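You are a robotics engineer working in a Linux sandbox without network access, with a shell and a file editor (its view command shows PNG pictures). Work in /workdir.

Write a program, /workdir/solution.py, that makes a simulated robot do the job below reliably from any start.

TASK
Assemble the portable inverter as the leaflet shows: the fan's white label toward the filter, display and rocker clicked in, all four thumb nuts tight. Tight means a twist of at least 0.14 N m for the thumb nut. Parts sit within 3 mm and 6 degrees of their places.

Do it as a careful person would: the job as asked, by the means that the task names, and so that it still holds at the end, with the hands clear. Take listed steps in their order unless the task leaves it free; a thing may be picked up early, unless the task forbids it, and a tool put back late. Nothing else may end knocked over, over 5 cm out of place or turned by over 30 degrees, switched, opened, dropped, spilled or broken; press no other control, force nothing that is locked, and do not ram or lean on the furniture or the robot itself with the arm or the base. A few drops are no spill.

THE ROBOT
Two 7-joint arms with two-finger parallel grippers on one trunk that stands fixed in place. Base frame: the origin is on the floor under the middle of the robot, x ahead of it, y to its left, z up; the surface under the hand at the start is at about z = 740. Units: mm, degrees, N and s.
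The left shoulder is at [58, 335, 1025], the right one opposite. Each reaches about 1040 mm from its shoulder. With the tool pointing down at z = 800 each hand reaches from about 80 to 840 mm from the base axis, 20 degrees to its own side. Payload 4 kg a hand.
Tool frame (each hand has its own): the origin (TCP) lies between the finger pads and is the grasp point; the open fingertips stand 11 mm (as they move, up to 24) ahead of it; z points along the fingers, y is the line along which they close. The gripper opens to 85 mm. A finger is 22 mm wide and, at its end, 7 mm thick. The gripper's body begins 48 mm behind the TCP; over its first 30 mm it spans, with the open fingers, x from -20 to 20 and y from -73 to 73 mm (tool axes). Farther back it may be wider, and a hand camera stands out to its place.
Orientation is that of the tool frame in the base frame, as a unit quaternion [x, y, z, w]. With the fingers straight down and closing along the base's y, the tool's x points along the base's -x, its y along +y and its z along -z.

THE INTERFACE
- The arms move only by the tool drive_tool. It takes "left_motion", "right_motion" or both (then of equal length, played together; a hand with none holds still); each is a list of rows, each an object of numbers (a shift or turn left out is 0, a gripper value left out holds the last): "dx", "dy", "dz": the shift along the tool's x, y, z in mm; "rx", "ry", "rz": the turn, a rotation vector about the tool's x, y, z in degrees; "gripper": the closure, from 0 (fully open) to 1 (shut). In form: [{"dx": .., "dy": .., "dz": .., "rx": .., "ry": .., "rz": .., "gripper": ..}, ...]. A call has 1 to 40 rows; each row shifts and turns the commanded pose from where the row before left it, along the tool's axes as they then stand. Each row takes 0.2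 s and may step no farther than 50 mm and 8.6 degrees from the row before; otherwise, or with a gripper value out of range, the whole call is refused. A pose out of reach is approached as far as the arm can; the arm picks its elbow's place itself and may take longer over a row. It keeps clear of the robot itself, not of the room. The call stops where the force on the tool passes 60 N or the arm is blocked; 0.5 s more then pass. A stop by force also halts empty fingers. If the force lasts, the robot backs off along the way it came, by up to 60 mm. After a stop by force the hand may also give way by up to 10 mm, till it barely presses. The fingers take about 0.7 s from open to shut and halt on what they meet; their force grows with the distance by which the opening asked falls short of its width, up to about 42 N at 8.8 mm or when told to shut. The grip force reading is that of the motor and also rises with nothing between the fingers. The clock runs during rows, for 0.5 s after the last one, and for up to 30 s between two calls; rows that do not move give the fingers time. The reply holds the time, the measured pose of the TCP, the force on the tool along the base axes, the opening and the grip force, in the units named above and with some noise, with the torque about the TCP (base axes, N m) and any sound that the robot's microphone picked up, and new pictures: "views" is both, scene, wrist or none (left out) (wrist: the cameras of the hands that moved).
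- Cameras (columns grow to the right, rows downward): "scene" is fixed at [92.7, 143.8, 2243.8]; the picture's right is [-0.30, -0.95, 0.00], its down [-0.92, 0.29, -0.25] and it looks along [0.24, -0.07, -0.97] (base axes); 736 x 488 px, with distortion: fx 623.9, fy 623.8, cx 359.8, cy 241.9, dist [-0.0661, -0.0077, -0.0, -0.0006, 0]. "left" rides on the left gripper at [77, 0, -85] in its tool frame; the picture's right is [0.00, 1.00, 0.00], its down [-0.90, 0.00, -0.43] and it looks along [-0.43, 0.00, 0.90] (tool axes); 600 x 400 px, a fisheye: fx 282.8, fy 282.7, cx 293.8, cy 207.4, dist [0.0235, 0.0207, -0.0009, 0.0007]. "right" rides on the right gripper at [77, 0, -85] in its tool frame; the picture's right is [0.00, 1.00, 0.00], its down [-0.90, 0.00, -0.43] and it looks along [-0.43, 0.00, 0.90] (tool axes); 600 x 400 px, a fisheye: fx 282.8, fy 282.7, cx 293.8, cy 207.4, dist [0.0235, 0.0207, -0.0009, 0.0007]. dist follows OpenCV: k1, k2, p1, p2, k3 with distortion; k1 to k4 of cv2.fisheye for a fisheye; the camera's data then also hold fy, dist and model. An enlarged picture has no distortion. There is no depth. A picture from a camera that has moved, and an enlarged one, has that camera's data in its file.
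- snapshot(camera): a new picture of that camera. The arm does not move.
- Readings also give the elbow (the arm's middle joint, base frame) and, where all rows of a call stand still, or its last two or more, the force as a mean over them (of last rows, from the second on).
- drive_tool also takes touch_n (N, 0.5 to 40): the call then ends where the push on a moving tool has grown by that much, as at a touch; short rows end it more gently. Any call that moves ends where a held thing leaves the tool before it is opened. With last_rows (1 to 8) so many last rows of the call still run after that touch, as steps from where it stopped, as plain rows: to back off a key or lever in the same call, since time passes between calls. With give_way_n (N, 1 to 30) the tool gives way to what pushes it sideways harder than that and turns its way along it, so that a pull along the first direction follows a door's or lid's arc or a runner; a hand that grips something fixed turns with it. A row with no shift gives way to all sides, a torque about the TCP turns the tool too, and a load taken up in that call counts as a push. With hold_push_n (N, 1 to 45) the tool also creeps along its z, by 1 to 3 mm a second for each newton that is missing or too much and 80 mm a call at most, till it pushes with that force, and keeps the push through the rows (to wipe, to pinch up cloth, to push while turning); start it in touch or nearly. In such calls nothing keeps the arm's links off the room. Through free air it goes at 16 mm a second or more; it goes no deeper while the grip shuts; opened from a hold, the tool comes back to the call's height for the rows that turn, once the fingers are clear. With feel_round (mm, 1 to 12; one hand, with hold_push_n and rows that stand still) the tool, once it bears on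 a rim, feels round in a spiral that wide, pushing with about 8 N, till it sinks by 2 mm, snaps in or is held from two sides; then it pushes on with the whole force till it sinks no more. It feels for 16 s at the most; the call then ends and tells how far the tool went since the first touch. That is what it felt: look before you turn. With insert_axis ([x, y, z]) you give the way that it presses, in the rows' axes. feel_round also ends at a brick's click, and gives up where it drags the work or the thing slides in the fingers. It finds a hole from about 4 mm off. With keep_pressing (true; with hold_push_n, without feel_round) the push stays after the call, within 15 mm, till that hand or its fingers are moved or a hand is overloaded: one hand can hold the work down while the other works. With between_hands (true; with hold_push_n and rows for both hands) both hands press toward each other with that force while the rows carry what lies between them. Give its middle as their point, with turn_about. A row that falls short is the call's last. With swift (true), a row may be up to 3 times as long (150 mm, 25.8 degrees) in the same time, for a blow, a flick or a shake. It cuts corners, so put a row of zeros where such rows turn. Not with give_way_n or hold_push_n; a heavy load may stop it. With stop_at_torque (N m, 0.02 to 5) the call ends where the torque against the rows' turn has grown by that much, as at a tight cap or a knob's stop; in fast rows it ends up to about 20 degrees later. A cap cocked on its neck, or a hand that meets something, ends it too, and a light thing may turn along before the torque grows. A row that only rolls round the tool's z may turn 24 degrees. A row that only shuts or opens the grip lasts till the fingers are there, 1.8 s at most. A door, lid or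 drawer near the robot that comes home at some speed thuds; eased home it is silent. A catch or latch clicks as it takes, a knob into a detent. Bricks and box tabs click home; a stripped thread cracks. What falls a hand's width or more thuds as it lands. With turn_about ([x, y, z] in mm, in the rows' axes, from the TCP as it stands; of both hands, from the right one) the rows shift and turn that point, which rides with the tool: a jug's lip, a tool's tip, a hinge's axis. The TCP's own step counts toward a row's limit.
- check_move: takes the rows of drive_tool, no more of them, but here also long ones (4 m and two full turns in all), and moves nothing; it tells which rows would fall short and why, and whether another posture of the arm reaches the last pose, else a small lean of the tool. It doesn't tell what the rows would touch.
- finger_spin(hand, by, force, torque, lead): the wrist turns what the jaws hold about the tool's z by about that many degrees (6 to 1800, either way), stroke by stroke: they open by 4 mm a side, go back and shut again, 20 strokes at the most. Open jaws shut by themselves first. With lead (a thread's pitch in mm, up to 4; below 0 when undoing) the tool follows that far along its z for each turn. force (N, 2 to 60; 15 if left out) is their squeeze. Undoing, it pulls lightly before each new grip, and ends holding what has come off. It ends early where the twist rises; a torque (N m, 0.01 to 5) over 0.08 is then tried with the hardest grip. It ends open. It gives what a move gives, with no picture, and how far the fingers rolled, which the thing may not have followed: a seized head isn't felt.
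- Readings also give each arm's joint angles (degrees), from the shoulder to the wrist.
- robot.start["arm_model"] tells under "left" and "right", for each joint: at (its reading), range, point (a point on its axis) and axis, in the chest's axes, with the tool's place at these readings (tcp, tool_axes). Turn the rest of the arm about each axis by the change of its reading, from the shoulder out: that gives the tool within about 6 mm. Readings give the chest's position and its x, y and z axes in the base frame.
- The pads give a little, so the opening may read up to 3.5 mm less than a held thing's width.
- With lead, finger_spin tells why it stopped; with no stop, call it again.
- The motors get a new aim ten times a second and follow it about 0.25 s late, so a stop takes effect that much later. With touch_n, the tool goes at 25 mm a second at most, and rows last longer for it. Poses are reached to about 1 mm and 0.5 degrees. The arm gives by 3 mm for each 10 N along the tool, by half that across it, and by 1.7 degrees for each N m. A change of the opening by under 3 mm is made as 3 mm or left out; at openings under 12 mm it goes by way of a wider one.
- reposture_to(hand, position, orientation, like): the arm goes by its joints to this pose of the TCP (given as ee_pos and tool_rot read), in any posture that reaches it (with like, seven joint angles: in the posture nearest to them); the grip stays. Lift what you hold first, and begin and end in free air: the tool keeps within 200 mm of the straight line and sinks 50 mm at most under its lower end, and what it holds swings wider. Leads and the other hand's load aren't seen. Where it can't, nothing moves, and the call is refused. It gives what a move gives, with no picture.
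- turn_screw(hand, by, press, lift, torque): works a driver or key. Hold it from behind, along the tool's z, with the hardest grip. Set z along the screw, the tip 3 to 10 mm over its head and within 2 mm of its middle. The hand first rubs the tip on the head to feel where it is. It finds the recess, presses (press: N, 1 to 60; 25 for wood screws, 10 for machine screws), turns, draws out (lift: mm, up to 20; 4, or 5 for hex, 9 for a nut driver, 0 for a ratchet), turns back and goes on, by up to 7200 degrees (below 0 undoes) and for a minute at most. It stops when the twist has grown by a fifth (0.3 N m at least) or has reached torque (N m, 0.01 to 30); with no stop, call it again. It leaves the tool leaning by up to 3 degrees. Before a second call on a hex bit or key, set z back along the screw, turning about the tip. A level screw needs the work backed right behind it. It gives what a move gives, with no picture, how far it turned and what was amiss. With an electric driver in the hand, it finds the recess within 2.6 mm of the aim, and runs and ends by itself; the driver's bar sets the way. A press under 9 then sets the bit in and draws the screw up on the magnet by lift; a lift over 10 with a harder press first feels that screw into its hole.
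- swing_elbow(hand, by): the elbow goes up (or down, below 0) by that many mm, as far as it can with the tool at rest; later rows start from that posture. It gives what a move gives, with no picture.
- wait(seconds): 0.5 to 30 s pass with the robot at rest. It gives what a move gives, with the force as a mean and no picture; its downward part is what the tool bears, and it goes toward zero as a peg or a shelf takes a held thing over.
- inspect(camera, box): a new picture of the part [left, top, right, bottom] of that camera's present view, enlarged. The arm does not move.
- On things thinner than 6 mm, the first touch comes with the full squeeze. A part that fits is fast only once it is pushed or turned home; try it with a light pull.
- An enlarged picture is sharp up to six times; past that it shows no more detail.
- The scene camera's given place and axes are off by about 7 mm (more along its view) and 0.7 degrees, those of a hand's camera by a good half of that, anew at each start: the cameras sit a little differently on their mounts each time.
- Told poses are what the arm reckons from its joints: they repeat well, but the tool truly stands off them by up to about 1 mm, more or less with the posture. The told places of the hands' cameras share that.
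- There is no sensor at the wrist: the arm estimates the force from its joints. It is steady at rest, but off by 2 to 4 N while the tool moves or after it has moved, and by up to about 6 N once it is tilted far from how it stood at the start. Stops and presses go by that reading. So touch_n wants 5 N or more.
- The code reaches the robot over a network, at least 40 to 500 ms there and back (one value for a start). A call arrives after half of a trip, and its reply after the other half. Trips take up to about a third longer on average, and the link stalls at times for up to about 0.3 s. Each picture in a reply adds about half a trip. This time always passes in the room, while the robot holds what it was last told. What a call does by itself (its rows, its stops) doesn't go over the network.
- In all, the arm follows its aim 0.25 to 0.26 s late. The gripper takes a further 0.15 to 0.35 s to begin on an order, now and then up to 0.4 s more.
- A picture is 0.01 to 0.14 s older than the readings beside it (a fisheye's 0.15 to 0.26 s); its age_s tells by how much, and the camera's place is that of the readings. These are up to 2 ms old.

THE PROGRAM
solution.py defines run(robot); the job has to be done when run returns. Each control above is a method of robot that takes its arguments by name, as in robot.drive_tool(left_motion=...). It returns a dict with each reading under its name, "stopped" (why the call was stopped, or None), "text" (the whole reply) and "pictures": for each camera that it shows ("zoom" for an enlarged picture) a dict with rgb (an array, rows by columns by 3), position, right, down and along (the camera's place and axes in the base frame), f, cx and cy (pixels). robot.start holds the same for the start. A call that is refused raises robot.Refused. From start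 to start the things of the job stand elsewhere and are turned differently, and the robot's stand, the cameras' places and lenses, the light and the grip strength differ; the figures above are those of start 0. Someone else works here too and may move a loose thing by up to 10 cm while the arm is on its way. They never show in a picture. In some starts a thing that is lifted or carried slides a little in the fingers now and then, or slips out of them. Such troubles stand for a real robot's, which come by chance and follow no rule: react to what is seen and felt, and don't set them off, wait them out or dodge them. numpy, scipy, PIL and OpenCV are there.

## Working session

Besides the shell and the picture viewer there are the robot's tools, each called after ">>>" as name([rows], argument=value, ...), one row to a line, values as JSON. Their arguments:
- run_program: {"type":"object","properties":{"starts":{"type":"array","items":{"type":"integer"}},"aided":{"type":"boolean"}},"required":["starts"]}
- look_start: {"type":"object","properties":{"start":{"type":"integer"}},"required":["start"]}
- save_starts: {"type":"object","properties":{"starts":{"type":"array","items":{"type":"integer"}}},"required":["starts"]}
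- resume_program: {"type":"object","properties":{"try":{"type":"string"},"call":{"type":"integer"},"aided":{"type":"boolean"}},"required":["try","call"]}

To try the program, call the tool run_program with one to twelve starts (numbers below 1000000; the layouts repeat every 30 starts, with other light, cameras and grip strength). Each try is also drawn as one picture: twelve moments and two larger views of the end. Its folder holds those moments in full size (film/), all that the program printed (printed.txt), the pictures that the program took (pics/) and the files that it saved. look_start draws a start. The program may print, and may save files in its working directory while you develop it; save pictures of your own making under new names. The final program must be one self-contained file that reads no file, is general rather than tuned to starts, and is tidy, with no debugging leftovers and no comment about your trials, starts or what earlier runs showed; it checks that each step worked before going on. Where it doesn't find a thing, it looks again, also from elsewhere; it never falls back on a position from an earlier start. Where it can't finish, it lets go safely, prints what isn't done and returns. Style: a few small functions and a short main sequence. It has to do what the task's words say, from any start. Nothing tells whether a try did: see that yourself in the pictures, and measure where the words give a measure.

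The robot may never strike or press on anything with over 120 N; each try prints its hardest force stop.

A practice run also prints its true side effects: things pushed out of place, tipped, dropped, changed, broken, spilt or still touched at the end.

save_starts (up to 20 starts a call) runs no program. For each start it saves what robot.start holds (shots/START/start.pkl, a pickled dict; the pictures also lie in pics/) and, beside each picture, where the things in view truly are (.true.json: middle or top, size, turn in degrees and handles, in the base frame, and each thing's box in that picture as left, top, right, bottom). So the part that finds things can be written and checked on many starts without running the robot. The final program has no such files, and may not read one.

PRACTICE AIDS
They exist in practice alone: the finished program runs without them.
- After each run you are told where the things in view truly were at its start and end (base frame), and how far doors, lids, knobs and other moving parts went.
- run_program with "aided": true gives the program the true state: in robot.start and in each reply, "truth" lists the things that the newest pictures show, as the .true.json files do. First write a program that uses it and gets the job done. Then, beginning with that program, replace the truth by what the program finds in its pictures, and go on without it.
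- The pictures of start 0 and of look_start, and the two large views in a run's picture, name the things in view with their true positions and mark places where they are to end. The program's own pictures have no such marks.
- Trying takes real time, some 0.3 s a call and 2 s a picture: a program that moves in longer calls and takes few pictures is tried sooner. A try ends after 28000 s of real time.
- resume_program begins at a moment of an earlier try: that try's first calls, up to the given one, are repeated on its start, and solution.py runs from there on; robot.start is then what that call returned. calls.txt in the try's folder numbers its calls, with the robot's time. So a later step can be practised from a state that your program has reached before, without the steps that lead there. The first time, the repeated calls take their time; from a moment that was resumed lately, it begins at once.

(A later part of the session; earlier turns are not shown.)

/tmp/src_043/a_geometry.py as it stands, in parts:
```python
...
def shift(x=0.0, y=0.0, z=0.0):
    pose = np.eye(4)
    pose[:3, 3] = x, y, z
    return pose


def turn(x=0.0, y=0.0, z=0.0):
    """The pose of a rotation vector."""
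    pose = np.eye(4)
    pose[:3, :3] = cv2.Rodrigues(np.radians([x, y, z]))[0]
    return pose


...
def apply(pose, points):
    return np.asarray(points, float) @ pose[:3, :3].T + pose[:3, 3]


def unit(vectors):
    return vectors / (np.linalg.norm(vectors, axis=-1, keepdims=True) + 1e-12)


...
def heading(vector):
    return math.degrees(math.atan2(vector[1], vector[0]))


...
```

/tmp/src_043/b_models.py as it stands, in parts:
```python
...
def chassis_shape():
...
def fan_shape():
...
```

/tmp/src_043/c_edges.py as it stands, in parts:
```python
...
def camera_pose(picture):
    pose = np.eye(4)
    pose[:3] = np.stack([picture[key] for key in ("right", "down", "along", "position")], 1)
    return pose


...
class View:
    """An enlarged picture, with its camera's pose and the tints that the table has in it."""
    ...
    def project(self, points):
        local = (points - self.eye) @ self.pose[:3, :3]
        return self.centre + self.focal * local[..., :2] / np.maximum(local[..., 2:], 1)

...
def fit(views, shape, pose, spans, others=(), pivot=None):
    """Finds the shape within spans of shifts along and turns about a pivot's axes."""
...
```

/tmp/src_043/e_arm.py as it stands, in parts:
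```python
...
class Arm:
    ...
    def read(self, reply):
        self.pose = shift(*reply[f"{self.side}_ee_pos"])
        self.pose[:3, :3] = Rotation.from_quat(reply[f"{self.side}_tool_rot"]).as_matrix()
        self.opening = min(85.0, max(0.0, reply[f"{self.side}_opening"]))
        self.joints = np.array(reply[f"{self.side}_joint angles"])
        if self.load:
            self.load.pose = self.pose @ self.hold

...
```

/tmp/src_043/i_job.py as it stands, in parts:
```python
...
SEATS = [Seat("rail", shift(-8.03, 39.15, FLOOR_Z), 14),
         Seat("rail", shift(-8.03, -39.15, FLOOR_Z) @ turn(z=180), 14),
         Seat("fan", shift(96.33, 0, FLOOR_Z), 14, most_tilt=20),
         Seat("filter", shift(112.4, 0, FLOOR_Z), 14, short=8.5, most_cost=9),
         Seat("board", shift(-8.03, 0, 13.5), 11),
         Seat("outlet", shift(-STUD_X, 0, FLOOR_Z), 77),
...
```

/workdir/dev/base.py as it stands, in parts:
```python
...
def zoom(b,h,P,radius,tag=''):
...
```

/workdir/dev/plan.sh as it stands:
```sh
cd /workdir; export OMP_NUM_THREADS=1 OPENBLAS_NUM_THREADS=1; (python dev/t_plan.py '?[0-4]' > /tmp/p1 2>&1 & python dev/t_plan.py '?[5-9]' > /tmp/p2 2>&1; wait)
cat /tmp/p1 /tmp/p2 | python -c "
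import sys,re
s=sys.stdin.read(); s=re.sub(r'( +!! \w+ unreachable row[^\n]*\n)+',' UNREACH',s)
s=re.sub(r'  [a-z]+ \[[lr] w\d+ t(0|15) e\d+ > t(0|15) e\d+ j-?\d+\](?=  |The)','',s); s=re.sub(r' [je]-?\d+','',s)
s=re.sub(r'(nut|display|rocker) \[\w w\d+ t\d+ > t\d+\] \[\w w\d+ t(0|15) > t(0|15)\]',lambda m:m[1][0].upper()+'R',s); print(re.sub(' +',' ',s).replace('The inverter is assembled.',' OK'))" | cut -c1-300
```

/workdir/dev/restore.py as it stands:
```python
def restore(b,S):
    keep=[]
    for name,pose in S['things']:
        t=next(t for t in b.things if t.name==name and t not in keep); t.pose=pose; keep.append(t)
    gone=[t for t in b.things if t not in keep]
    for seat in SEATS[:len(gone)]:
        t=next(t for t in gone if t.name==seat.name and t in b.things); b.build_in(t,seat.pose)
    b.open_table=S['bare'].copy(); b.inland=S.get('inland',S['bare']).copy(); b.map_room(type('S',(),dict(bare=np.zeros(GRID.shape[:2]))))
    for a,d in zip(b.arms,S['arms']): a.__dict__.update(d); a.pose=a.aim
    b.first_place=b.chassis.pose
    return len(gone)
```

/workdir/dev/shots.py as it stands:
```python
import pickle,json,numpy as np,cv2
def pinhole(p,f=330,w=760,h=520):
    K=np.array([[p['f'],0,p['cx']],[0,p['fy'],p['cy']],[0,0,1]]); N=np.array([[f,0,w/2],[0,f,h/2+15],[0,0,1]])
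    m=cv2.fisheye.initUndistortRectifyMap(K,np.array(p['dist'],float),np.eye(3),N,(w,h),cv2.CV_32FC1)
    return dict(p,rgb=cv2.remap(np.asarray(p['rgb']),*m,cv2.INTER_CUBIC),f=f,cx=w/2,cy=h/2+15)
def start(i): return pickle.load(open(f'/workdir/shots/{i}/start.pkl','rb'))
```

```bash
cd /workdir && export OMP_NUM_THREADS=1 OPENBLAS_NUM_THREADS=1 && timeout 200 python dev/t_survey2.py /tmp/a.png 042_start361 2>&1 | tail -4 | cut -c1-400; sh dev/plan.sh | head -40
```

```text
361 L1 6 boar 0.55/0.20 stan 0.54/0.18 16s
L00 louvre [r w14 t1 > t0] [l w58 t45 > t45] RR NR OK
L01 louvre [r w58 t4 > t0] [l w58 t45 > t45] DR RR NR OK
L02 louvre [r w14 t39 > t45] OK
L03 louvre [r w58 t38 > t45] OK
L04 louvre [r w58 t1 > t0] [r w58 t30 > t60] NR OK
L10 louvre [r w58 t0 > t0] [r w58 t45 > t45] rocker [r w24 t4 > t0] OK
L11 louvre [r w58 t5 [l w2 t49 > t42 air] > t0] DR NR NR OK
L12 rail [r w16 t30 > t30] louvre [r w58 t30 > t60] cover [l w16 t30 > t30] [l w16 t0 > t0] NR OK
L13 louvre [r w14 t31 > t60] cover [l w22 t15 > t15] [l w16 t0 > t0] (6s) DR NR OK
L14 louvre [r w14 t29 > t60] DR NR (4s) NR OK
L20 louvre [r w58 t36 > t60] DR NR NR OK
L21 rail [l w14 t0 > t0] [l w16 t0 > t0] outlet [r w2 t30 > t30] louvreTrouble: the louvre is not in sight
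Not done: louvre, cover, display, rocker, nut, nut, nut, nut
L22 rail [l w14 t0 > t0] [l w16 t0 > t0] louvre [r w14 t1 > t0] [r w58 t45 > t45] DR RR NR (4s) NR NR OK
L23 rail [r w14 t0 > t0] [l w16 t0 > t0] louvre [r w58 t30 > t60] DR NR NR (4s) NR OK
L24 louvre [r w58 t1 > t0] [r w58 t45 > t45] NR OK
L05 rail [l w14 t0 > t0] [l w16 t0 > t0] louvre [r w58 t1 > t0] [r w58 t30 > t60] NR NR OK
L06 louvre LEAN -56 [ 0. 0. 69.] [ 0. -0. -1.] 61 [r w2 t15 > t0] nut [r w22 t4 > t0] NR OK
L07 louvre [r w58 t7 [l w2 t49 > t42 air] > t0] DR RR NR NR OK
L08 rail [l w14 t0 > t0] [l w16 t0 > t0] louvre [r w58 t1 > t0] [l w58 t30 > t60] RR NR NR OK
L09 louvre [r w58 t1 > t0] [l w58 t45 > t45] RR NR OK
L15 louvre [r w14 t38 > t45] display [l w32 t4 > t0] NR NR OK
L16 louvre [l w58 t29 > t60] NR OK
L17 louvre LEAN 32 [ 0. -40. 68.] [ 0. 0.97 -0.26] 46 [r w2 t56 [l w2 t35 > t40 air] > t0] DR NR nutTrouble: the nut is not in sight
Not done: nut
L18 louvre [r w14 t1 > t0] [l w58 t45 > t45] RR NR OK
L19 louvre [r w58 t30 > t60] NR OK
L25 louvre [r w58 t0 > t0] [r w58 t30 > t60] OK
L26 rail [l w16 t16 > t15] louvre UNREACH LEAN -40 [ 0. -40. 66.] [0. 0.97 0.26] 58 [r w2 t52 [l w2 t56 > t52 air] > t0] DR NR OK
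L27 louvre [r w58 t4 > t0] [l w58 t45 > t45] NR OK
L28 louvre [r w58 t45 > t45] NR OK
L29 louvre [r w58 t1 > t0] [r w58 t30 > t60] cover [l w16 t0 > t0] (5s) NR OK
```

```bash
cd /workdir && cat dev/t_plan.py | head -80
```

```text
# offline kinematic run of the whole job from a run's first state: python dev/t_plan.py RUN...
exec(open('/workdir/dev/lib.py').read())
import traceback
class Fake:
    start=shot_start(0)
    class Refused(Exception): pass
    def __init__(s): s.t=0
    def bind(s,b): s.b=b; s.A={a.side:a for a in b.arms}; s.P={a.side:a.aim for a in b.arms}; s.O={h:85 for h in s.A}; s.J={a.side:a.joints for a in b.arms}; s.W={h:0 for h in s.A}
    def reply(s,**k):
        r=dict(stopped=None,text='',heard='snap')
        for h in s.A: r.update({h+'_ee_pos':s.P[h][:3,3],h+'_tool_rot':Rotation.from_matrix(s.P[h][:3,:3]).as_quat(),h+'_opening':s.O[h],h+'_joint angles':s.J[h]})
        return r|k
    def drive_tool(s,**k):
        h='left' if 'left_motion' in k else 'right'; a=s.A[h]; worst=9
        for r in k[h+'_motion']:
            s.t+=0.2
            if 'gripper' in r: s.O[h]=max(s.W[h],85*(1-r['gripper'])); s.W[h]=0; s.t+=1
            p=s.P[h]@shift(*[r.get(x,0) for x in('dx','dy','dz')])@turn(*[r.get(x,0) for x in('rx','ry','rz')])
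            j=a.posture(p)
            if j is None: print(f'   !! {h} unreachable row',p[:3,3],[f.name for f in traceback.extract_stack()[3:-3]])
            else: s.J[h]=j
            s.P[h]=p
            worst=min(worst,gap(p,hand_shape(round(s.O[h])),s.b.pairs(a.load,s.b.other(a).load,CUR[0])+s.b.room+s.b.other(a).bodies()[:1]))
        if worst<0: print(f'   !! {h} hand gap {worst:.1f}',[f.name for f in traceback.extract_stack()[3:-3]])
        s.t+=0.8; return s.reply()
    def reposture_to(s,hand,position,orientation,like):
        s.P[hand]=shift(*position); s.P[hand][:3,:3]=Rotation.from_quat(orientation).as_matrix(); s.t+=1+np.abs(np.array(like)-s.J[hand]).max()/20; s.J[hand]=np.array(like); return s.reply()
    def finger_spin(s,hand,**k): return s.reply(stopped='torque asked',**{'fingers rolled':2})
    def wait(s,seconds): s.t+=1.3; return s.reply()
CUR=[None]
Arm.view=lambda arm,*a,**k:arm.call('wait',seconds=0.5) and None
Bench.refit=lambda *a,**k:None
Bench.survey=lambda b:print('   survey')
side_view=lambda *a:[]; check_label=lambda *a:None; visible_marks=lambda *a:np.zeros(1); fit=lambda v,s,p,*a:Fit(p,1.0)
def seat_error(b,arm,thing,place):
    arm.open_to(60); h=thing.pose[2,3]-(b.chassis.pose@place)[2,3]
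    if thing.name=='nut' or getattr(thing,'looked',0): return 0,0
    thing.looked=1; return 0,max(h,3*(thing.name in('display','rocker')))
_c=close_on
def close_on(thing,hold):
    arm,grip=hold.arm,hold.grip
    if abs(hold.lean)>8: print(' LEAN',hold.lean,apply(grip.pose,(0,0,17)).round(),grip.pose[:3,2],round(hold.cost),end='')
    arm.robot.W[arm.side]=grip.width; CUR[0]=thing; print(f' [{arm.side[0]} w{grip.width:.0f} t{arccos(-arm.pose[2,2]):.0f} e{arm.joints[3]:.0f}',end=''); _c(thing,hold)
_l=let_go
def let_go(arm): print(f' > t{arccos(-arm.pose[2,2]):.0f} e{arm.joints[3]:.0f} j{arm.joints[6]:.0f}{" air" if arm.pose[2,3]>930 else ""}]',end=''); _l(arm)
_m=mount
def mount(b,seat):
    t=time.process_time(); print(' ',seat.name,end=''); _m(b,seat); t=time.process_time()-t; print(f' ({t:.0f}s)' if t>4 else '',end='')
_B=Bench
_p=persist
def persist(b,step,tries=1): return _p(b,step,1)
for r in sys.argv[1:] or ['*']:
  for d in sorted(glob.glob(f'/workdir/dev/states/L{r}.pkl')):
    R=Fake(); b=_B(R); restore(b,pickle.load(open(d,'rb'))); R.bind(b); Bench=lambda robot:b
    for a in b.arms: b.choose_parking(a)
    print(d[-7:-4],end=''); run(R)
```

>>> run_program(starts=[390,394,396,400,401,402,404,405,408,410])

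```text
start 390: the program ran to its end; ended at 2244 s after 882 calls; force stops 0; side effects: none; picture: runs/043_start390/film.png
truly, at the start (base frame, mm): inverter chassis middle [554.0, 138.0, 786.0], turned 87.0 degrees; board rail middle [412.0, 138.0, 749.0], turned -87.0 degrees; board rail middle [334.0, 100.0, 749.0], turned 89.0 degrees; tested circuit board middle [404.0, 331.0, 764.0], turned -2.0 degrees; case fan middle [435.0, -29.0, 770.0], turned -77.0 degrees; air filter middle [568.0, -98.0, 777.0], turned -84.0 degrees; louvred end plate middle [420.0, -391.0, 750.0], turned -37.0 degrees; outlet end plate middle [562.0, -47.0, 785.0], turned -84.0 degrees; inverter cover middle [532.0, 483.0, 795.0], turned -89.0 degrees; thumb nut middle [470.0, -88.0, 746.0], turned 20.0 degrees; thumb nut middle [425.0, -221.0, 746.0], turned -69.0 degrees; thumb nut middle [355.0, -143.0, 746.0], turned 72.0 degrees; thumb nut middle [645.0, -269.0, 746.0], turned 38.0 degrees; display module middle [488.0, -247.0, 749.0], turned 30.0 degrees; power rocker middle [353.0, -187.0, 751.0], turned -89.0 degrees; plate stand middle [568.0, -98.0, 758.0], turned -84.0 degrees
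truly, at the end (base frame, mm): inverter chassis middle [554.0, 139.0, 786.0], turned 87.0 degrees; board rail middle [515.0, 132.0, 755.0], turned 87.0 degrees; board rail middle [593.0, 128.0, 755.0], turned -93.0 degrees; tested circuit board middle [554.0, 130.0, 778.0], turned -3.0 degrees; case fan middle [559.0, 234.0, 776.0], turned -156.0 degrees; air filter middle [559.0, 250.0, 776.0], turned -93.0 degrees; louvred end plate middle [561.0, 266.0, 784.0], turned 87.0 degrees; outlet end plate middle [549.0, 23.0, 784.0], turned 87.0 degrees; inverter cover middle [555.0, 139.0, 801.0], turned 87.0 degrees; thumb nut middle [510.0, 260.0, 830.0], turned -8.0 degrees; thumb nut middle [499.0, 22.0, 830.0], turned -94.0 degrees; thumb nut middle [609.0, 255.0, 830.0], turned 48.0 degrees; thumb nut middle [598.0, 17.0, 830.0], turned 22.0 degrees; display module middle [551.0, 59.0, 823.0], turned -93.0 degrees; power rocker middle [558.0, 219.0, 824.0], turned 87.0 degrees; plate stand middle [568.0, -98.0, 758.0], turned -84.0 degrees
Trouble: the rail slipped from the fingers
Trouble: the filter slipped from the fingers
Trouble: the nut slipped from the fingers
The inverter is assembled.

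start 394: the program ran to its end; ended at 2429 s after 925 calls; force stops 0; side effects: none; picture: runs/043_start394/film.png
truly, at the start (base frame, mm): inverter chassis middle [582.0, 87.0, 786.0], turned -70.0 degrees; board rail middle [443.0, 96.0, 749.0], turned -90.0 degrees; board rail middle [363.0, 94.0, 749.0], turned -101.0 degrees; tested circuit board middle [417.0, 404.0, 764.0], turned 41.0 degrees; case fan middle [452.0, -207.0, 770.0], turned -87.0 degrees; air filter middle [595.0, -203.0, 777.0], turned -91.0 degrees; louvred end plate middle [554.0, -369.0, 750.0], turned -85.0 degrees; outlet end plate middle [596.0, -152.0, 785.0], turned -91.0 degrees; inverter cover middle [618.0, 458.0, 795.0], turned 105.0 degrees; thumb nut middle [417.0, -261.0, 746.0], turned 85.0 degrees; thumb nut middle [685.0, -230.0, 746.0], turned -113.0 degrees; thumb nut middle [358.0, -351.0, 746.0], turned -167.0 degrees; thumb nut middle [370.0, -104.0, 746.0], turned -3.0 degrees; display module middle [445.0, -116.0, 749.0], turned -4.0 degrees; power rocker middle [415.0, -51.0, 751.0], turned 82.0 degrees; plate stand middle [595.0, -203.0, 758.0], turned -91.0 degrees
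truly, at the end (base frame, mm): inverter chassis middle [583.0, 87.0, 786.0], turned -70.0 degrees; board rail middle [617.0, 108.0, 755.0], turned -70.0 degrees; board rail middle [543.0, 81.0, 755.0], turned 110.0 degrees; tested circuit board middle [579.0, 95.0, 778.0], turned -160.0 degrees; case fan middle [616.0, -3.0, 776.0], turned 48.0 degrees; air filter middle [621.0, -18.0, 776.0], turned -70.0 degrees; louvred end plate middle [627.0, -33.0, 784.0], turned -70.0 degrees; outlet end plate middle [542.0, 196.0, 784.0], turned -70.0 degrees; inverter cover middle [582.0, 88.0, 801.0], turned -69.0 degrees; thumb nut middle [577.0, -42.0, 830.0], turned 77.0 degrees; thumb nut middle [670.0, -7.0, 830.0], turned -142.0 degrees; thumb nut middle [588.0, 216.0, 830.0], turned 37.0 degrees; thumb nut middle [495.0, 182.0, 830.0], turned -19.0 degrees; display module middle [554.0, 163.0, 823.0], turned 111.0 degrees; power rocker middle [610.0, 13.0, 824.0], turned 111.0 degrees; plate stand middle [595.0, -203.0, 758.0], turned -91.0 degrees
Trouble: the nut slipped from the fingers
Trouble: the nut slipped from the fingers
Trouble: the nut slipped from the fingers
The inverter is assembled.

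start 396: the program ran to its end; ended at 1856 s after 732 calls; force stops 0; side effects: none; picture: runs/043_start396/film.png
truly, at the start (base frame, mm): inverter chassis middle [514.0, 46.0, 786.0], turned -95.0 degrees; board rail middle [412.0, 48.0, 749.0], turned 83.0 degrees; board rail middle [353.0, 40.0, 749.0], turned 80.0 degrees; tested circuit board middle [372.0, 300.0, 764.0], turned -3.0 degrees; case fan middle [447.0, -169.0, 770.0], turned -56.0 degrees; air filter middle [600.0, -205.0, 777.0], turned -99.0 degrees; louvred end plate middle [423.0, -333.0, 744.0], turned -131.0 degrees; outlet end plate middle [607.0, -154.0, 785.0], turned -99.0 degrees; inverter cover middle [643.0, 392.0, 795.0], turned -14.0 degrees; thumb nut middle [320.0, -213.0, 746.0], turned 167.0 degrees; thumb nut middle [335.0, -91.0, 746.0], turned -123.0 degrees; thumb nut middle [389.0, -397.0, 746.0], turned 131.0 degrees; thumb nut middle [394.0, -226.0, 746.0], turned -44.0 degrees; display module middle [577.0, -339.0, 749.0], turned 100.0 degrees; power rocker middle [648.0, 30.0, 751.0], turned -158.0 degrees; plate stand middle [600.0, -205.0, 758.0], turned -99.0 degrees
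truly, at the end (base frame, mm): inverter chassis middle [514.0, 45.0, 786.0], turned -95.0 degrees; board rail middle [554.0, 50.0, 755.0], turned -95.0 degrees; board rail middle [476.0, 56.0, 755.0], turned 85.0 degrees; tested circuit board middle [515.0, 53.0, 778.0], turned 175.0 degrees; case fan middle [506.0, -50.0, 776.0], turned 26.0 degrees; air filter middle [505.0, -66.0, 776.0], turned -95.0 degrees; louvred end plate middle [504.0, -82.0, 784.0], turned -95.0 degrees; outlet end plate middle [523.0, 161.0, 784.0], turned -95.0 degrees; inverter cover middle [514.0, 45.0, 801.0], turned -95.0 degrees; thumb nut middle [455.0, -69.0, 830.0], turned 129.0 degrees; thumb nut middle [474.0, 168.0, 830.0], turned -145.0 degrees; thumb nut middle [573.0, 160.0, 830.0], turned 164.0 degrees; thumb nut middle [554.0, -77.0, 830.0], turned -72.0 degrees; display module middle [521.0, 125.0, 823.0], turned 85.0 degrees; power rocker middle [508.0, -34.0, 824.0], turned 85.0 degrees; plate stand middle [600.0, -205.0, 758.0], turned -99.0 degrees
Trouble: the rocker is not where it should be
The inverter is assembled.

start 400: the program ran to its end; ended at 1741 s after 689 calls; force stops 0; side effects: none; picture: runs/043_start400/film.png
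truly, at the start (base frame, mm): inverter chassis middle [573.0, -15.0, 786.0], turned -100.0 degrees; board rail middle [423.0, 15.0, 749.0], turned -96.0 degrees; board rail middle [357.0, -4.0, 749.0], turned 98.0 degrees; tested circuit board middle [429.0, 273.0, 764.0], turned -160.0 degrees; case fan middle [477.0, -216.0, 770.0], turned -73.0 degrees; air filter middle [588.0, -251.0, 777.0], turned -91.0 degrees; louvred end plate middle [495.0, -398.0, 750.0], turned 175.0 degrees; outlet end plate middle [589.0, -200.0, 785.0], turned -91.0 degrees; inverter cover middle [590.0, 308.0, 795.0], turned -92.0 degrees; thumb nut middle [414.0, -180.0, 746.0], turned 113.0 degrees; thumb nut middle [502.0, -276.0, 746.0], turned -81.0 degrees; thumb nut middle [341.0, -197.0, 746.0], turned 91.0 degrees; thumb nut middle [401.0, -247.0, 746.0], turned -83.0 degrees; display module middle [403.0, -459.0, 749.0], turned 130.0 degrees; power rocker middle [344.0, -310.0, 751.0], turned -21.0 degrees; plate stand middle [588.0, -251.0, 758.0], turned -91.0 degrees
truly, at the end (base frame, mm): inverter chassis middle [573.0, -15.0, 786.0], turned -100.0 degrees; board rail middle [613.0, -15.0, 755.0], turned -101.0 degrees; board rail middle [537.0, 0.0, 755.0], turned 80.0 degrees; tested circuit board middle [575.0, -8.0, 778.0], turned 169.0 degrees; case fan middle [556.0, -109.0, 776.0], turned 26.0 degrees; air filter middle [553.0, -125.0, 776.0], turned -101.0 degrees; louvred end plate middle [550.0, -141.0, 784.0], turned -100.0 degrees; outlet end plate middle [594.0, 99.0, 784.0], turned -100.0 degrees; inverter cover middle [574.0, -15.0, 801.0], turned -100.0 degrees; thumb nut middle [546.0, 111.0, 830.0], turned 84.0 degrees; thumb nut middle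 [601.0, -141.0, 830.0], turned -109.0 degrees; thumb nut middle [643.0, 93.0, 830.0], turned 65.0 degrees; thumb nut middle [503.0, -123.0, 830.0], turned -116.0 degrees; display module middle [589.0, 64.0, 823.0], turned -100.0 degrees; power rocker middle [560.0, -94.0, 824.0], turned 79.0 degrees; plate stand middle [588.0, -251.0, 758.0], turned -91.0 degrees
The inverter is assembled.

start 401: the program ran to its end; ended at 1960 s after 709 calls; force stops 0; side effects: none; picture: runs/043_start401/film.png
truly, at the start (base frame, mm): inverter chassis middle [594.0, 95.0, 786.0], turned -108.0 degrees; board rail middle [472.0, 104.0, 749.0], turned -91.0 degrees; board rail middle [406.0, 56.0, 749.0], turned -72.0 degrees; tested circuit board middle [461.0, 369.0, 764.0], turned 166.0 degrees; case fan middle [469.0, -101.0, 770.0], turned -107.0 degrees; air filter middle [610.0, -158.0, 777.0], turned -95.0 degrees; louvred end plate middle [618.0, -267.0, 755.0], turned -95.0 degrees; outlet end plate middle [614.0, -107.0, 785.0], turned -95.0 degrees; inverter cover middle [714.0, 463.0, 795.0], turned 173.0 degrees; thumb nut middle [507.0, -161.0, 746.0], turned 86.0 degrees; thumb nut middle [417.0, -200.0, 746.0], turned 104.0 degrees; thumb nut middle [411.0, -287.0, 746.0], turned -75.0 degrees; thumb nut middle [496.0, -363.0, 746.0], turned -36.0 degrees; display module middle [652.0, -382.0, 749.0], turned -83.0 degrees; power rocker middle [511.0, -219.0, 751.0], turned 135.0 degrees; plate stand middle [610.0, -158.0, 758.0], turned -95.0 degrees
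truly, at the end (base frame, mm): inverter chassis middle [594.0, 95.0, 786.0], turned -108.0 degrees; board rail middle [634.0, 91.0, 755.0], turned -108.0 degrees; board rail middle [560.0, 114.0, 755.0], turned 72.0 degrees; tested circuit board middle [597.0, 103.0, 778.0], turned 162.0 degrees; case fan middle [565.0, 4.0, 776.0], turned 8.0 degrees; air filter middle [560.0, -11.0, 776.0], turned 72.0 degrees; louvred end plate middle [555.0, -27.0, 784.0], turned -108.0 degrees; outlet end plate middle [630.0, 205.0, 784.0], turned -108.0 degrees; inverter cover middle [594.0, 96.0, 801.0], turned -108.0 degrees; thumb nut middle [605.0, -33.0, 830.0], turned 60.0 degrees; thumb nut middle [584.0, 224.0, 830.0], turned 82.0 degrees; thumb nut middle [511.0, -3.0, 830.0], turned -69.0 degrees; thumb nut middle [678.0, 193.0, 830.0], turned -68.0 degrees; display module middle [619.0, 172.0, 823.0], turned -108.0 degrees; power rocker middle [569.0, 20.0, 824.0], turned -108.0 degrees; plate stand middle [610.0, -158.0, 758.0], turned -95.0 degrees
The inverter is assembled.

start 402: the program ran to its end; ended at 1787 s after 672 calls; force stops 0; side effects: none; picture: runs/043_start402/film.png
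truly, at the start (base frame, mm): inverter chassis middle [630.0, 20.0, 786.0], turned -83.0 degrees; board rail middle [784.0, 23.0, 749.0], turned -90.0 degrees; board rail middle [449.0, -34.0, 749.0], turned 107.0 degrees; tested circuit board middle [461.0, 307.0, 764.0], turned -11.0 degrees; case fan middle [466.0, -184.0, 770.0], turned -69.0 degrees; air filter middle [705.0, -268.0, 777.0], turned -109.0 degrees; louvred end plate middle [683.0, -447.0, 750.0], turned 33.0 degrees; outlet end plate middle [722.0, -219.0, 785.0], turned -109.0 degrees; inverter cover middle [806.0, 409.0, 795.0], turned 126.0 degrees; thumb nut middle [482.0, -470.0, 746.0], turned 158.0 degrees; thumb nut middle [702.0, -399.0, 746.0], turned -149.0 degrees; thumb nut middle [439.0, -338.0, 746.0], turned -123.0 degrees; thumb nut middle [511.0, -80.0, 746.0], turned -8.0 degrees; display module middle [466.0, -250.0, 749.0], turned 50.0 degrees; power rocker middle [573.0, -352.0, 751.0], turned -97.0 degrees; plate stand middle [705.0, -268.0, 758.0], turned -109.0 degrees
truly, at the end (base frame, mm): inverter chassis middle [629.0, 20.0, 786.0], turned -83.0 degrees; board rail middle [667.0, 33.0, 755.0], turned -83.0 degrees; board rail middle [590.0, 23.0, 755.0], turned 97.0 degrees; tested circuit board middle [629.0, 28.0, 778.0], turned -173.0 degrees; case fan middle [641.0, -76.0, 776.0], turned 40.0 degrees; air filter middle [643.0, -91.0, 776.0], turned -83.0 degrees; louvred end plate middle [645.0, -108.0, 784.0], turned -83.0 degrees; outlet end plate middle [615.0, 135.0, 784.0], turned -83.0 degrees; inverter cover middle [630.0, 21.0, 801.0], turned -83.0 degrees; thumb nut middle [664.0, 144.0, 830.0], turned 138.0 degrees; thumb nut middle [595.0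, -105.0, 830.0], turned 176.0 degrees; thumb nut middle [566.0, 132.0, 830.0], turned -146.0 degrees; thumb nut middle [693.0, -92.0, 830.0], turned -42.0 degrees; display module middle [620.0, 100.0, 823.0], turned 97.0 degrees; power rocker middle [640.0, -59.0, 824.0], turned -84.0 degrees; plate stand middle [705.0, -268.0, 758.0], turned -109.0 degrees
The inverter is assembled.

start 404: the program ran to its end; ended at 1796 s after 725 calls; force stops 0; side effects: none; picture: runs/043_start404/film.png
truly, at the start (base frame, mm): inverter chassis middle [565.0, 143.0, 786.0], turned -87.0 degrees; board rail middle [449.0, 127.0, 749.0], turned 99.0 degrees; board rail middle [344.0, 141.0, 749.0], turned -79.0 degrees; tested circuit board middle [396.0, 412.0, 764.0], turned -178.0 degrees; case fan middle [385.0, -69.0, 770.0], turned -103.0 degrees; air filter middle [575.0, -129.0, 777.0], turned -75.0 degrees; louvred end plate middle [347.0, -213.0, 750.0], turned 144.0 degrees; outlet end plate middle [562.0, -79.0, 785.0], turned -75.0 degrees; inverter cover middle [648.0, 507.0, 795.0], turned -44.0 degrees; thumb nut middle [435.0, -192.0, 746.0], turned -120.0 degrees; thumb nut middle [423.0, -6.0, 746.0], turned -144.0 degrees; thumb nut middle [435.0, -127.0, 746.0], turned 45.0 degrees; thumb nut middle [346.0, -336.0, 746.0], turned 119.0 degrees; display module middle [520.0, -400.0, 749.0], turned -176.0 degrees; power rocker middle [572.0, -298.0, 751.0], turned -156.0 degrees; plate stand middle [575.0, -129.0, 758.0], turned -75.0 degrees
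truly, at the end (base frame, mm): inverter chassis middle [566.0, 143.0, 786.0], turned -87.0 degrees; board rail middle [604.0, 153.0, 755.0], turned -87.0 degrees; board rail middle [526.0, 149.0, 755.0], turned 93.0 degrees; tested circuit board middle [566.0, 151.0, 778.0], turned -177.0 degrees; case fan middle [571.0, 47.0, 776.0], turned 34.0 degrees; air filter middle [572.0, 31.0, 776.0], turned -87.0 degrees; louvred end plate middle [573.0, 15.0, 784.0], turned -87.0 degrees; outlet end plate middle [559.0, 258.0, 784.0], turned -87.0 degrees; inverter cover middle [566.0, 144.0, 801.0], turned -87.0 degrees; thumb nut middle [523.0, 21.0, 830.0], turned -117.0 degrees; thumb nut middle [622.0, 27.0, 830.0], turned -165.0 degrees; thumb nut middle [510.0, 259.0, 830.0], turned 28.0 degrees; thumb nut middle [608.0, 264.0, 830.0], turned 93.0 degrees; display module middle [561.0, 223.0, 823.0], turned -87.0 degrees; power rocker middle [570.0, 64.0, 824.0], turned -87.0 degrees; plate stand middle [575.0, -129.0, 758.0], turned -75.0 degrees
The inverter is assembled.

start 405: the program ran to its end; ended at 1804 s after 688 calls; force stops 0; side effects: none; picture: runs/043_start405/film.png
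truly, at the start (base frame, mm): inverter chassis middle [491.0, 76.0, 786.0], turned -88.0 degrees; board rail middle [361.0, 46.0, 749.0], turned 98.0 degrees; board rail middle [288.0, 98.0, 749.0], turned 102.0 degrees; tested circuit board middle [376.0, 450.0, 764.0], turned 84.0 degrees; case fan middle [370.0, -107.0, 770.0], turned -116.0 degrees; air filter middle [525.0, -237.0, 777.0], turned -90.0 degrees; louvred end plate middle [528.0, -333.0, 755.0], turned -90.0 degrees; outlet end plate middle [525.0, -186.0, 785.0], turned -90.0 degrees; inverter cover middle [550.0, 394.0, 795.0], turned -87.0 degrees; thumb nut middle [290.0, -231.0, 746.0], turned 90.0 degrees; thumb nut middle [316.0, -161.0, 746.0], turned -105.0 degrees; thumb nut middle [441.0, -105.0, 746.0], turned 143.0 degrees; thumb nut middle [435.0, -324.0, 746.0], turned -71.0 degrees; display module middle [603.0, -68.0, 749.0], turned 72.0 degrees; power rocker middle [341.0, -240.0, 751.0], turned -113.0 degrees; plate stand middle [525.0, -237.0, 758.0], turned -90.0 degrees
truly, at the end (base frame, mm): inverter chassis middle [491.0, 76.0, 786.0], turned -88.0 degrees; board rail middle [530.0, 85.0, 755.0], turned -88.0 degrees; board rail middle [452.0, 83.0, 755.0], turned 92.0 degrees; tested circuit board middle [492.0, 85.0, 778.0], turned -178.0 degrees; case fan middle [494.0, -20.0, 776.0], turned 37.0 degrees; air filter middle [494.0, -36.0, 776.0], turned -88.0 degrees; louvred end plate middle [495.0, -52.0, 784.0], turned -88.0 degrees; outlet end plate middle [488.0, 192.0, 784.0], turned -88.0 degrees; inverter cover middle [492.0, 77.0, 801.0], turned -88.0 degrees; thumb nut middle [445.0, -44.0, 830.0], turned 57.0 degrees; thumb nut middle [438.0, 194.0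, 830.0], turned -95.0 degrees; thumb nut middle [544.0, -41.0, 830.0], turned 115.0 degrees; thumb nut middle [537.0, 197.0, 830.0], turned -92.0 degrees; display module middle [489.0, 157.0, 823.0], turned -88.0 degrees; power rocker middle [494.0, -3.0, 824.0], turned -89.0 degrees; plate stand middle [525.0, -237.0, 758.0], turned -90.0 degrees
The inverter is assembled.

start 408: the program ran to its end; ended at 1971 s after 743 calls; force stops 0; side effects: none; picture: runs/043_start408/film.png
truly, at the start (base frame, mm): inverter chassis middle [583.0, 89.0, 786.0], turned 74.0 degrees; board rail middle [409.0, 87.0, 749.0], turned 80.0 degrees; board rail middle [331.0, 51.0, 749.0], turned -91.0 degrees; tested circuit board middle [406.0, 470.0, 764.0], turned -4.0 degrees; case fan middle [385.0, -90.0, 770.0], turned -84.0 degrees; air filter middle [558.0, -164.0, 777.0], turned -93.0 degrees; louvred end plate middle [409.0, -284.0, 750.0], turned -121.0 degrees; outlet end plate middle [560.0, -112.0, 785.0], turned -93.0 degrees; inverter cover middle [565.0, 437.0, 795.0], turned -88.0 degrees; thumb nut middle [449.0, -179.0, 746.0], turned -32.0 degrees; thumb nut middle [370.0, -32.0, 746.0], turned -119.0 degrees; thumb nut middle [466.0, -105.0, 746.0], turned -162.0 degrees; thumb nut middle [529.0, -340.0, 746.0], turned -129.0 degrees; display module middle [367.0, -148.0, 749.0], turned -154.0 degrees; power rocker middle [708.0, -200.0, 751.0], turned 83.0 degrees; plate stand middle [558.0, -164.0, 758.0], turned -93.0 degrees
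truly, at the end (base frame, mm): inverter chassis middle [584.0, 89.0, 786.0], turned 74.0 degrees; board rail middle [544.0, 92.0, 755.0], turned 74.0 degrees; board rail middle [619.0, 70.0, 755.0], turned -106.0 degrees; tested circuit board middle [582.0, 80.0, 778.0], turned -16.0 degrees; case fan middle [611.0, 181.0, 776.0], turned -169.0 degrees; air filter middle [615.0, 196.0, 776.0], turned -106.0 degrees; louvred end plate middle [620.0, 211.0, 784.0], turned 74.0 degrees; outlet end plate middle [552.0, -23.0, 784.0], turned 74.0 degrees; inverter cover middle [585.0, 89.0, 801.0], turned 74.0 degrees; thumb nut middle [665.0, 189.0, 830.0], turned -60.0 degrees; thumb nut middle [569.0, 217.0, 830.0], turned -148.0 degrees; thumb nut middle [599.0, -39.0, 830.0], turned 177.0 degrees; thumb nut middle [504.0, -12.0, 830.0], turned -122.0 degrees; display module middle [563.0, 12.0, 823.0], turned -106.0 degrees; power rocker middle [607.0, 166.0, 824.0], turned 74.0 degrees; plate stand middle [558.0, -164.0, 758.0], turned -93.0 degrees
Trouble: the rocker is not where it should be
The inverter is assembled.

start 410: the program ran to its end; ended at 1919 s after 716 calls; force stops 0; side effects: none; picture: runs/043_start410/film.png
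truly, at the start (base frame, mm): inverter chassis middle [569.0, 146.0, 786.0], turned -95.0 degrees; board rail middle [474.0, 110.0, 749.0], turned -87.0 degrees; board rail middle [431.0, 171.0, 749.0], turned 95.0 degrees; tested circuit board middle [552.0, 351.0, 764.0], turned -86.0 degrees; case fan middle [459.0, -88.0, 770.0], turned -95.0 degrees; air filter middle [607.0, -163.0, 777.0], turned -109.0 degrees; louvred end plate middle [498.0, -185.0, 754.0], turned 148.0 degrees; outlet end plate middle [624.0, -114.0, 785.0], turned -109.0 degrees; inverter cover middle [555.0, 483.0, 795.0], turned 179.0 degrees; thumb nut middle [462.0, -411.0, 746.0], turned 42.0 degrees; thumb nut middle [458.0, -358.0, 746.0], turned 41.0 degrees; thumb nut middle [707.0, 129.0, 746.0], turned -62.0 degrees; thumb nut middle [395.0, -183.0, 746.0], turned -1.0 degrees; display module middle [536.0, -321.0, 749.0], turned -175.0 degrees; power rocker middle [679.0, -316.0, 751.0], turned 177.0 degrees; plate stand middle [607.0, -163.0, 758.0], turned -109.0 degrees
truly, at the end (base frame, mm): inverter chassis middle [569.0, 146.0, 786.0], turned -94.0 degrees; board rail middle [609.0, 152.0, 755.0], turned -94.0 degrees; board rail middle [531.0, 158.0, 755.0], turned 86.0 degrees; tested circuit board middle [570.0, 155.0, 778.0], turned 176.0 degrees; case fan middle [562.0, 51.0, 776.0], turned 24.0 degrees; air filter middle [560.0, 35.0, 776.0], turned 86.0 degrees; louvred end plate middle [560.0, 19.0, 784.0], turned -94.0 degrees; outlet end plate middle [578.0, 262.0, 784.0], turned -94.0 degrees; inverter cover middle [569.0, 146.0, 801.0], turned -94.0 degrees; thumb nut middle [628.0, 261.0, 830.0], turned 79.0 degrees; thumb nut middle [511.0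, 32.0, 830.0], turned 16.0 degrees; thumb nut middle [609.0, 24.0, 830.0], turned -92.0 degrees; thumb nut middle [529.0, 269.0, 830.0], turned -30.0 degrees; display module middle [575.0, 225.0, 823.0], turned -94.0 degrees; power rocker middle [563.0, 66.0, 824.0], turned 86.0 degrees; plate stand middle [607.0, -163.0, 758.0], turned -109.0 degrees
The inverter is assembled.
```

```bash
cd /workdir && cp solution.py /tmp/solution_043.py && ls runs/043_start390 runs/043_start390/film && ls runs/043_start390/pics | wc -l && sed -n '1,5p;150,165p' runs/043_start390/calls.txt | cut -c1-250; grep -n "finger_spin" runs/043_start390/calls.txt | cut -c1-250 | head -20; ls dev
```

```text
runs/043_start390:
calls.txt
film
film.png
pics
printed.txt
solution.py

runs/043_start390/film:
00_0s.png
01_44s.png
02_127s.png
03_191s.png
04_300s.png
05_468s.png
06_662s.png
07_1029s.png
08_1232s.png
09_1446s.png
10_1923s.png
11_2244s.png
426
1 3.5 s reposture_to
2 6.0 s reposture_to
3 7.1 s wait
4 7.3 s inspect
5 9.4 s reposture_to
150 320.5 s wait
151 320.6 s inspect
152 322.5 s drive_tool
153 326.6 s drive_tool
154 327.7 s wait
155 327.9 s inspect
156 329.2 s wait
157 329.4 s inspect
158 330.8 s drive_tool
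159 332.9 s drive_tool
160 333.8 s drive_tool
161 335.6 s drive_tool
162 337.4 s drive_tool
163 338.7 s drive_tool
164 340.1 s drive_tool
165 341.3 s wait
629:629 1160.5 s finger_spin
630:630 1232.4 s finger_spin
631:631 1270.6 s finger_spin
632:632 1282.8 s finger_spin
757:757 1573.6 s finger_spin
758:758 1645.3 s finger_spin
759:759 1683.2 s finger_spin
760:760 1695.2 s finger_spin
824:824 1851.7 s finger_spin
825:825 1922.7 s finger_spin
826:826 1971.6 s finger_spin
827:827 1983.5 s finger_spin
869:869 2096.2 s finger_spin
870:870 2167.5 s finger_spin
871:871 2219.2 s finger_spin
872:872 2230.8 s finger_spin
ba.py
base.py
dims_chassis.txt
dims_parts.txt
drop.py
dsum.sh
e1.py
ed.py
fast.py
hook.py
kin.py
lg.sh
lib.py
lowfits.py
lows.py
m_chassis.py
m_finger.py
m_parts.py
meas.py
mkres.sh
mont.py
mount3.pkl
ov.py
pick.py
plan.sh
reach.py
res_slip.py
restore.py
resume.py
shots.py
slides.py
states
sum.py
t_fallen.py
t_found.py
t_lean.py
t_odd.py
t_parts.py
t_plan.py
t_survey.py
t_survey2.py
t_takes.py
t_twin.py
toss.py
```

View /workdir/runs/043_start390/film.png

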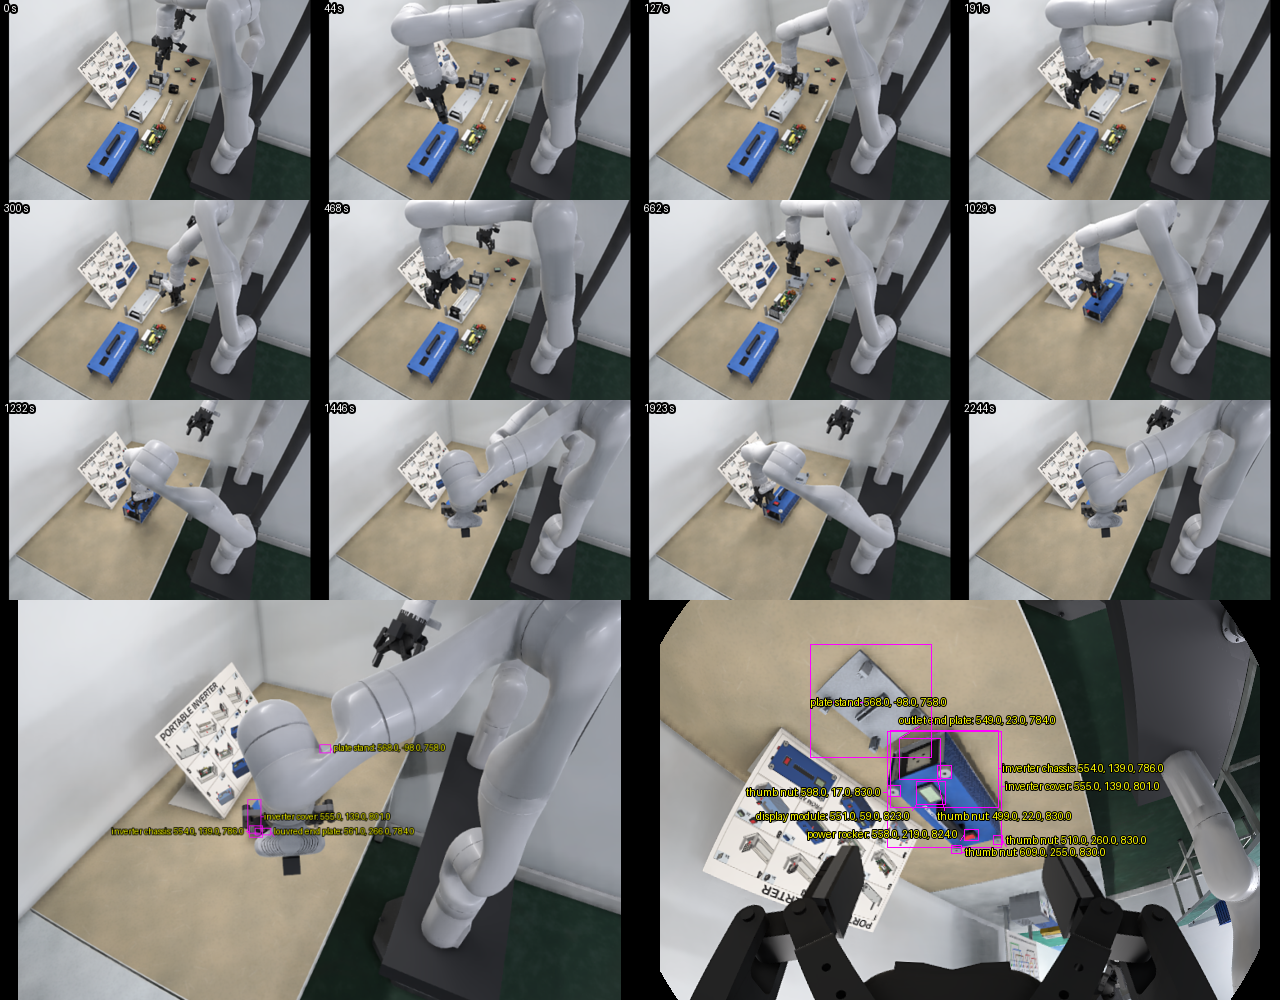

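```bash
cd /workdir && ls runs/043_start390/pics | head -4; cat runs/043_start390/pics/$(ls runs/043_start390/pics | grep json | sed -n 40p); cat dev/mont.py; cat > dev/fanlook.py <<'E'
# python dev/fanlook.py RUN:x,y,yaw ...   crops of the seated fan from either side
exec(open('/workdir/dev/lib.py').read())
rows=[]
for a in sys.argv[1:]:
    r,p=a.split(':'); x,y,yaw=map(float,p.split(',')); C=shift(x,y,740)@turn(z=yaw); seat=C@SEATS[2].pose; S=fan_shape(); c=apply(seat,S.middle); got=[]
    for f in sorted(glob.glob(f'runs/{r}/pics/*zoom.png'),key=lambda f:int(os.path.basename(f).split('_')[0])):
        j=json.load(open(f[:-4]+'.json')); j['rgb']=cv2.imread(f)[...,::-1]; v=View(j,camera_pose(j)); u=v.project(c); h,w=v.open.shape
        if not(20<u[0]<w-20 and 20<u[1]<h-20): continue
        ft=fit([v],S,seat,(8,8,8,0,0,2),[(C,chassis_shape())])
        if ft.support<0.5 and not got: continue
        d=unit(v.eye-c)@C[:3,0]; s=v.focal*62/math.dist(v.eye,c)
        up=v.project(c+(0,0,10))-u; ang=heading(up)+90
        M=cv2.getRotationMatrix2D(tuple(u),ang,100/s); M[:,2]+=100-u
        im=cv2.warpAffine((255*(v.image[...,::-1]/255)**0.7).astype('u1'),M,(200,200))
        cv2.putText(im,f"{r[-3:]} #{os.path.basename(f).split('_')[0]} {'filter side' if d>0 else 'inner side'}",(2,12),0,0.42,(0,0,255),1)
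        got.append((d,im,ft.support))
        if len(got)>=18: break
    g=[k for k in got if k[2]>0.35]
    plus=[k for k in g if k[0]>0.2][:2]; minus=[k for k in g if k[0]<-0.2][:3-min(2,len(plus))]
    rows+=([k[1] for k in plus+minus]+[np.zeros((200,200,3),'u1')]*3)[:3]
rows+=[np.zeros((200,200,3),'u1')]*(-len(rows)%6)
cv2.imwrite('/tmp/a.png',np.vstack([np.hstack(rows[i:i+6]) for i in range(0,len(rows),6)]))
E
export OMP_NUM_THREADS=1 OPENBLAS_NUM_THREADS=1; p=043_start; python dev/fanlook.py ${p}390:554,138,87 ${p}394:582,87,-70 ${p}396:514,46,-95 ${p}400:573,-15,-100 ${p}401:594,95,-108 ${p}402:630,20,-83 ${p}404:565,143,-87 ${p}405:491,76,-88 ${p}408:583,89,74 ${p}410:569,146,-95
```

```text
000_left.json
000_left.png
000_right.json
000_right.png
{"position": [364.0, -41.3, 1017.7], "right": [-0.985, 0.1725, -0.0009], "down": [0.1556, 0.8912, 0.4262], "along": [0.0743, 0.4196, -0.9046], "f": 470.9, "cx": 294.6, "cy": 303.2, "age_s": 0.208}import sys,pickle,cv2,numpy as np
def mont(ims,n=3,out='/tmp/a.png',size=None):
    if size: ims=[cv2.resize(i,size,interpolation=cv2.INTER_AREA) for i in ims]
    h=max(i.shape[0] for i in ims); w=max(i.shape[1] for i in ims)
    ims=[np.pad(i,((0,h-i.shape[0]),(0,w-i.shape[1]),(0,0))) for i in ims]
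    while len(ims)%n: ims.append(ims[0]*0)
    cv2.imwrite(out,np.vstack([np.hstack(ims[i:i+n]) for i in range(0,len(ims),n)]))
if __name__=='__main__':
    L=pickle.load(open(sys.argv[1]+'/log.pkl','rb'))
    g=float(sys.argv[4]) if len(sys.argv)>4 else 1
    ims=[]
    for i,p in enumerate(L):
        if any(p['tag'].startswith(t) for t in sys.argv[2].split(',')):
            im=np.ascontiguousarray((255*(p['rgb'][::-1,::-1,::-1]/255.)**g).astype(np.uint8)); cv2.putText(im,f"{i} f={p['f']:.0f}",(5,20),0,0.6,(0,0,255),2); ims.append(im)
    mont(ims,3,sys.argv[3])
```

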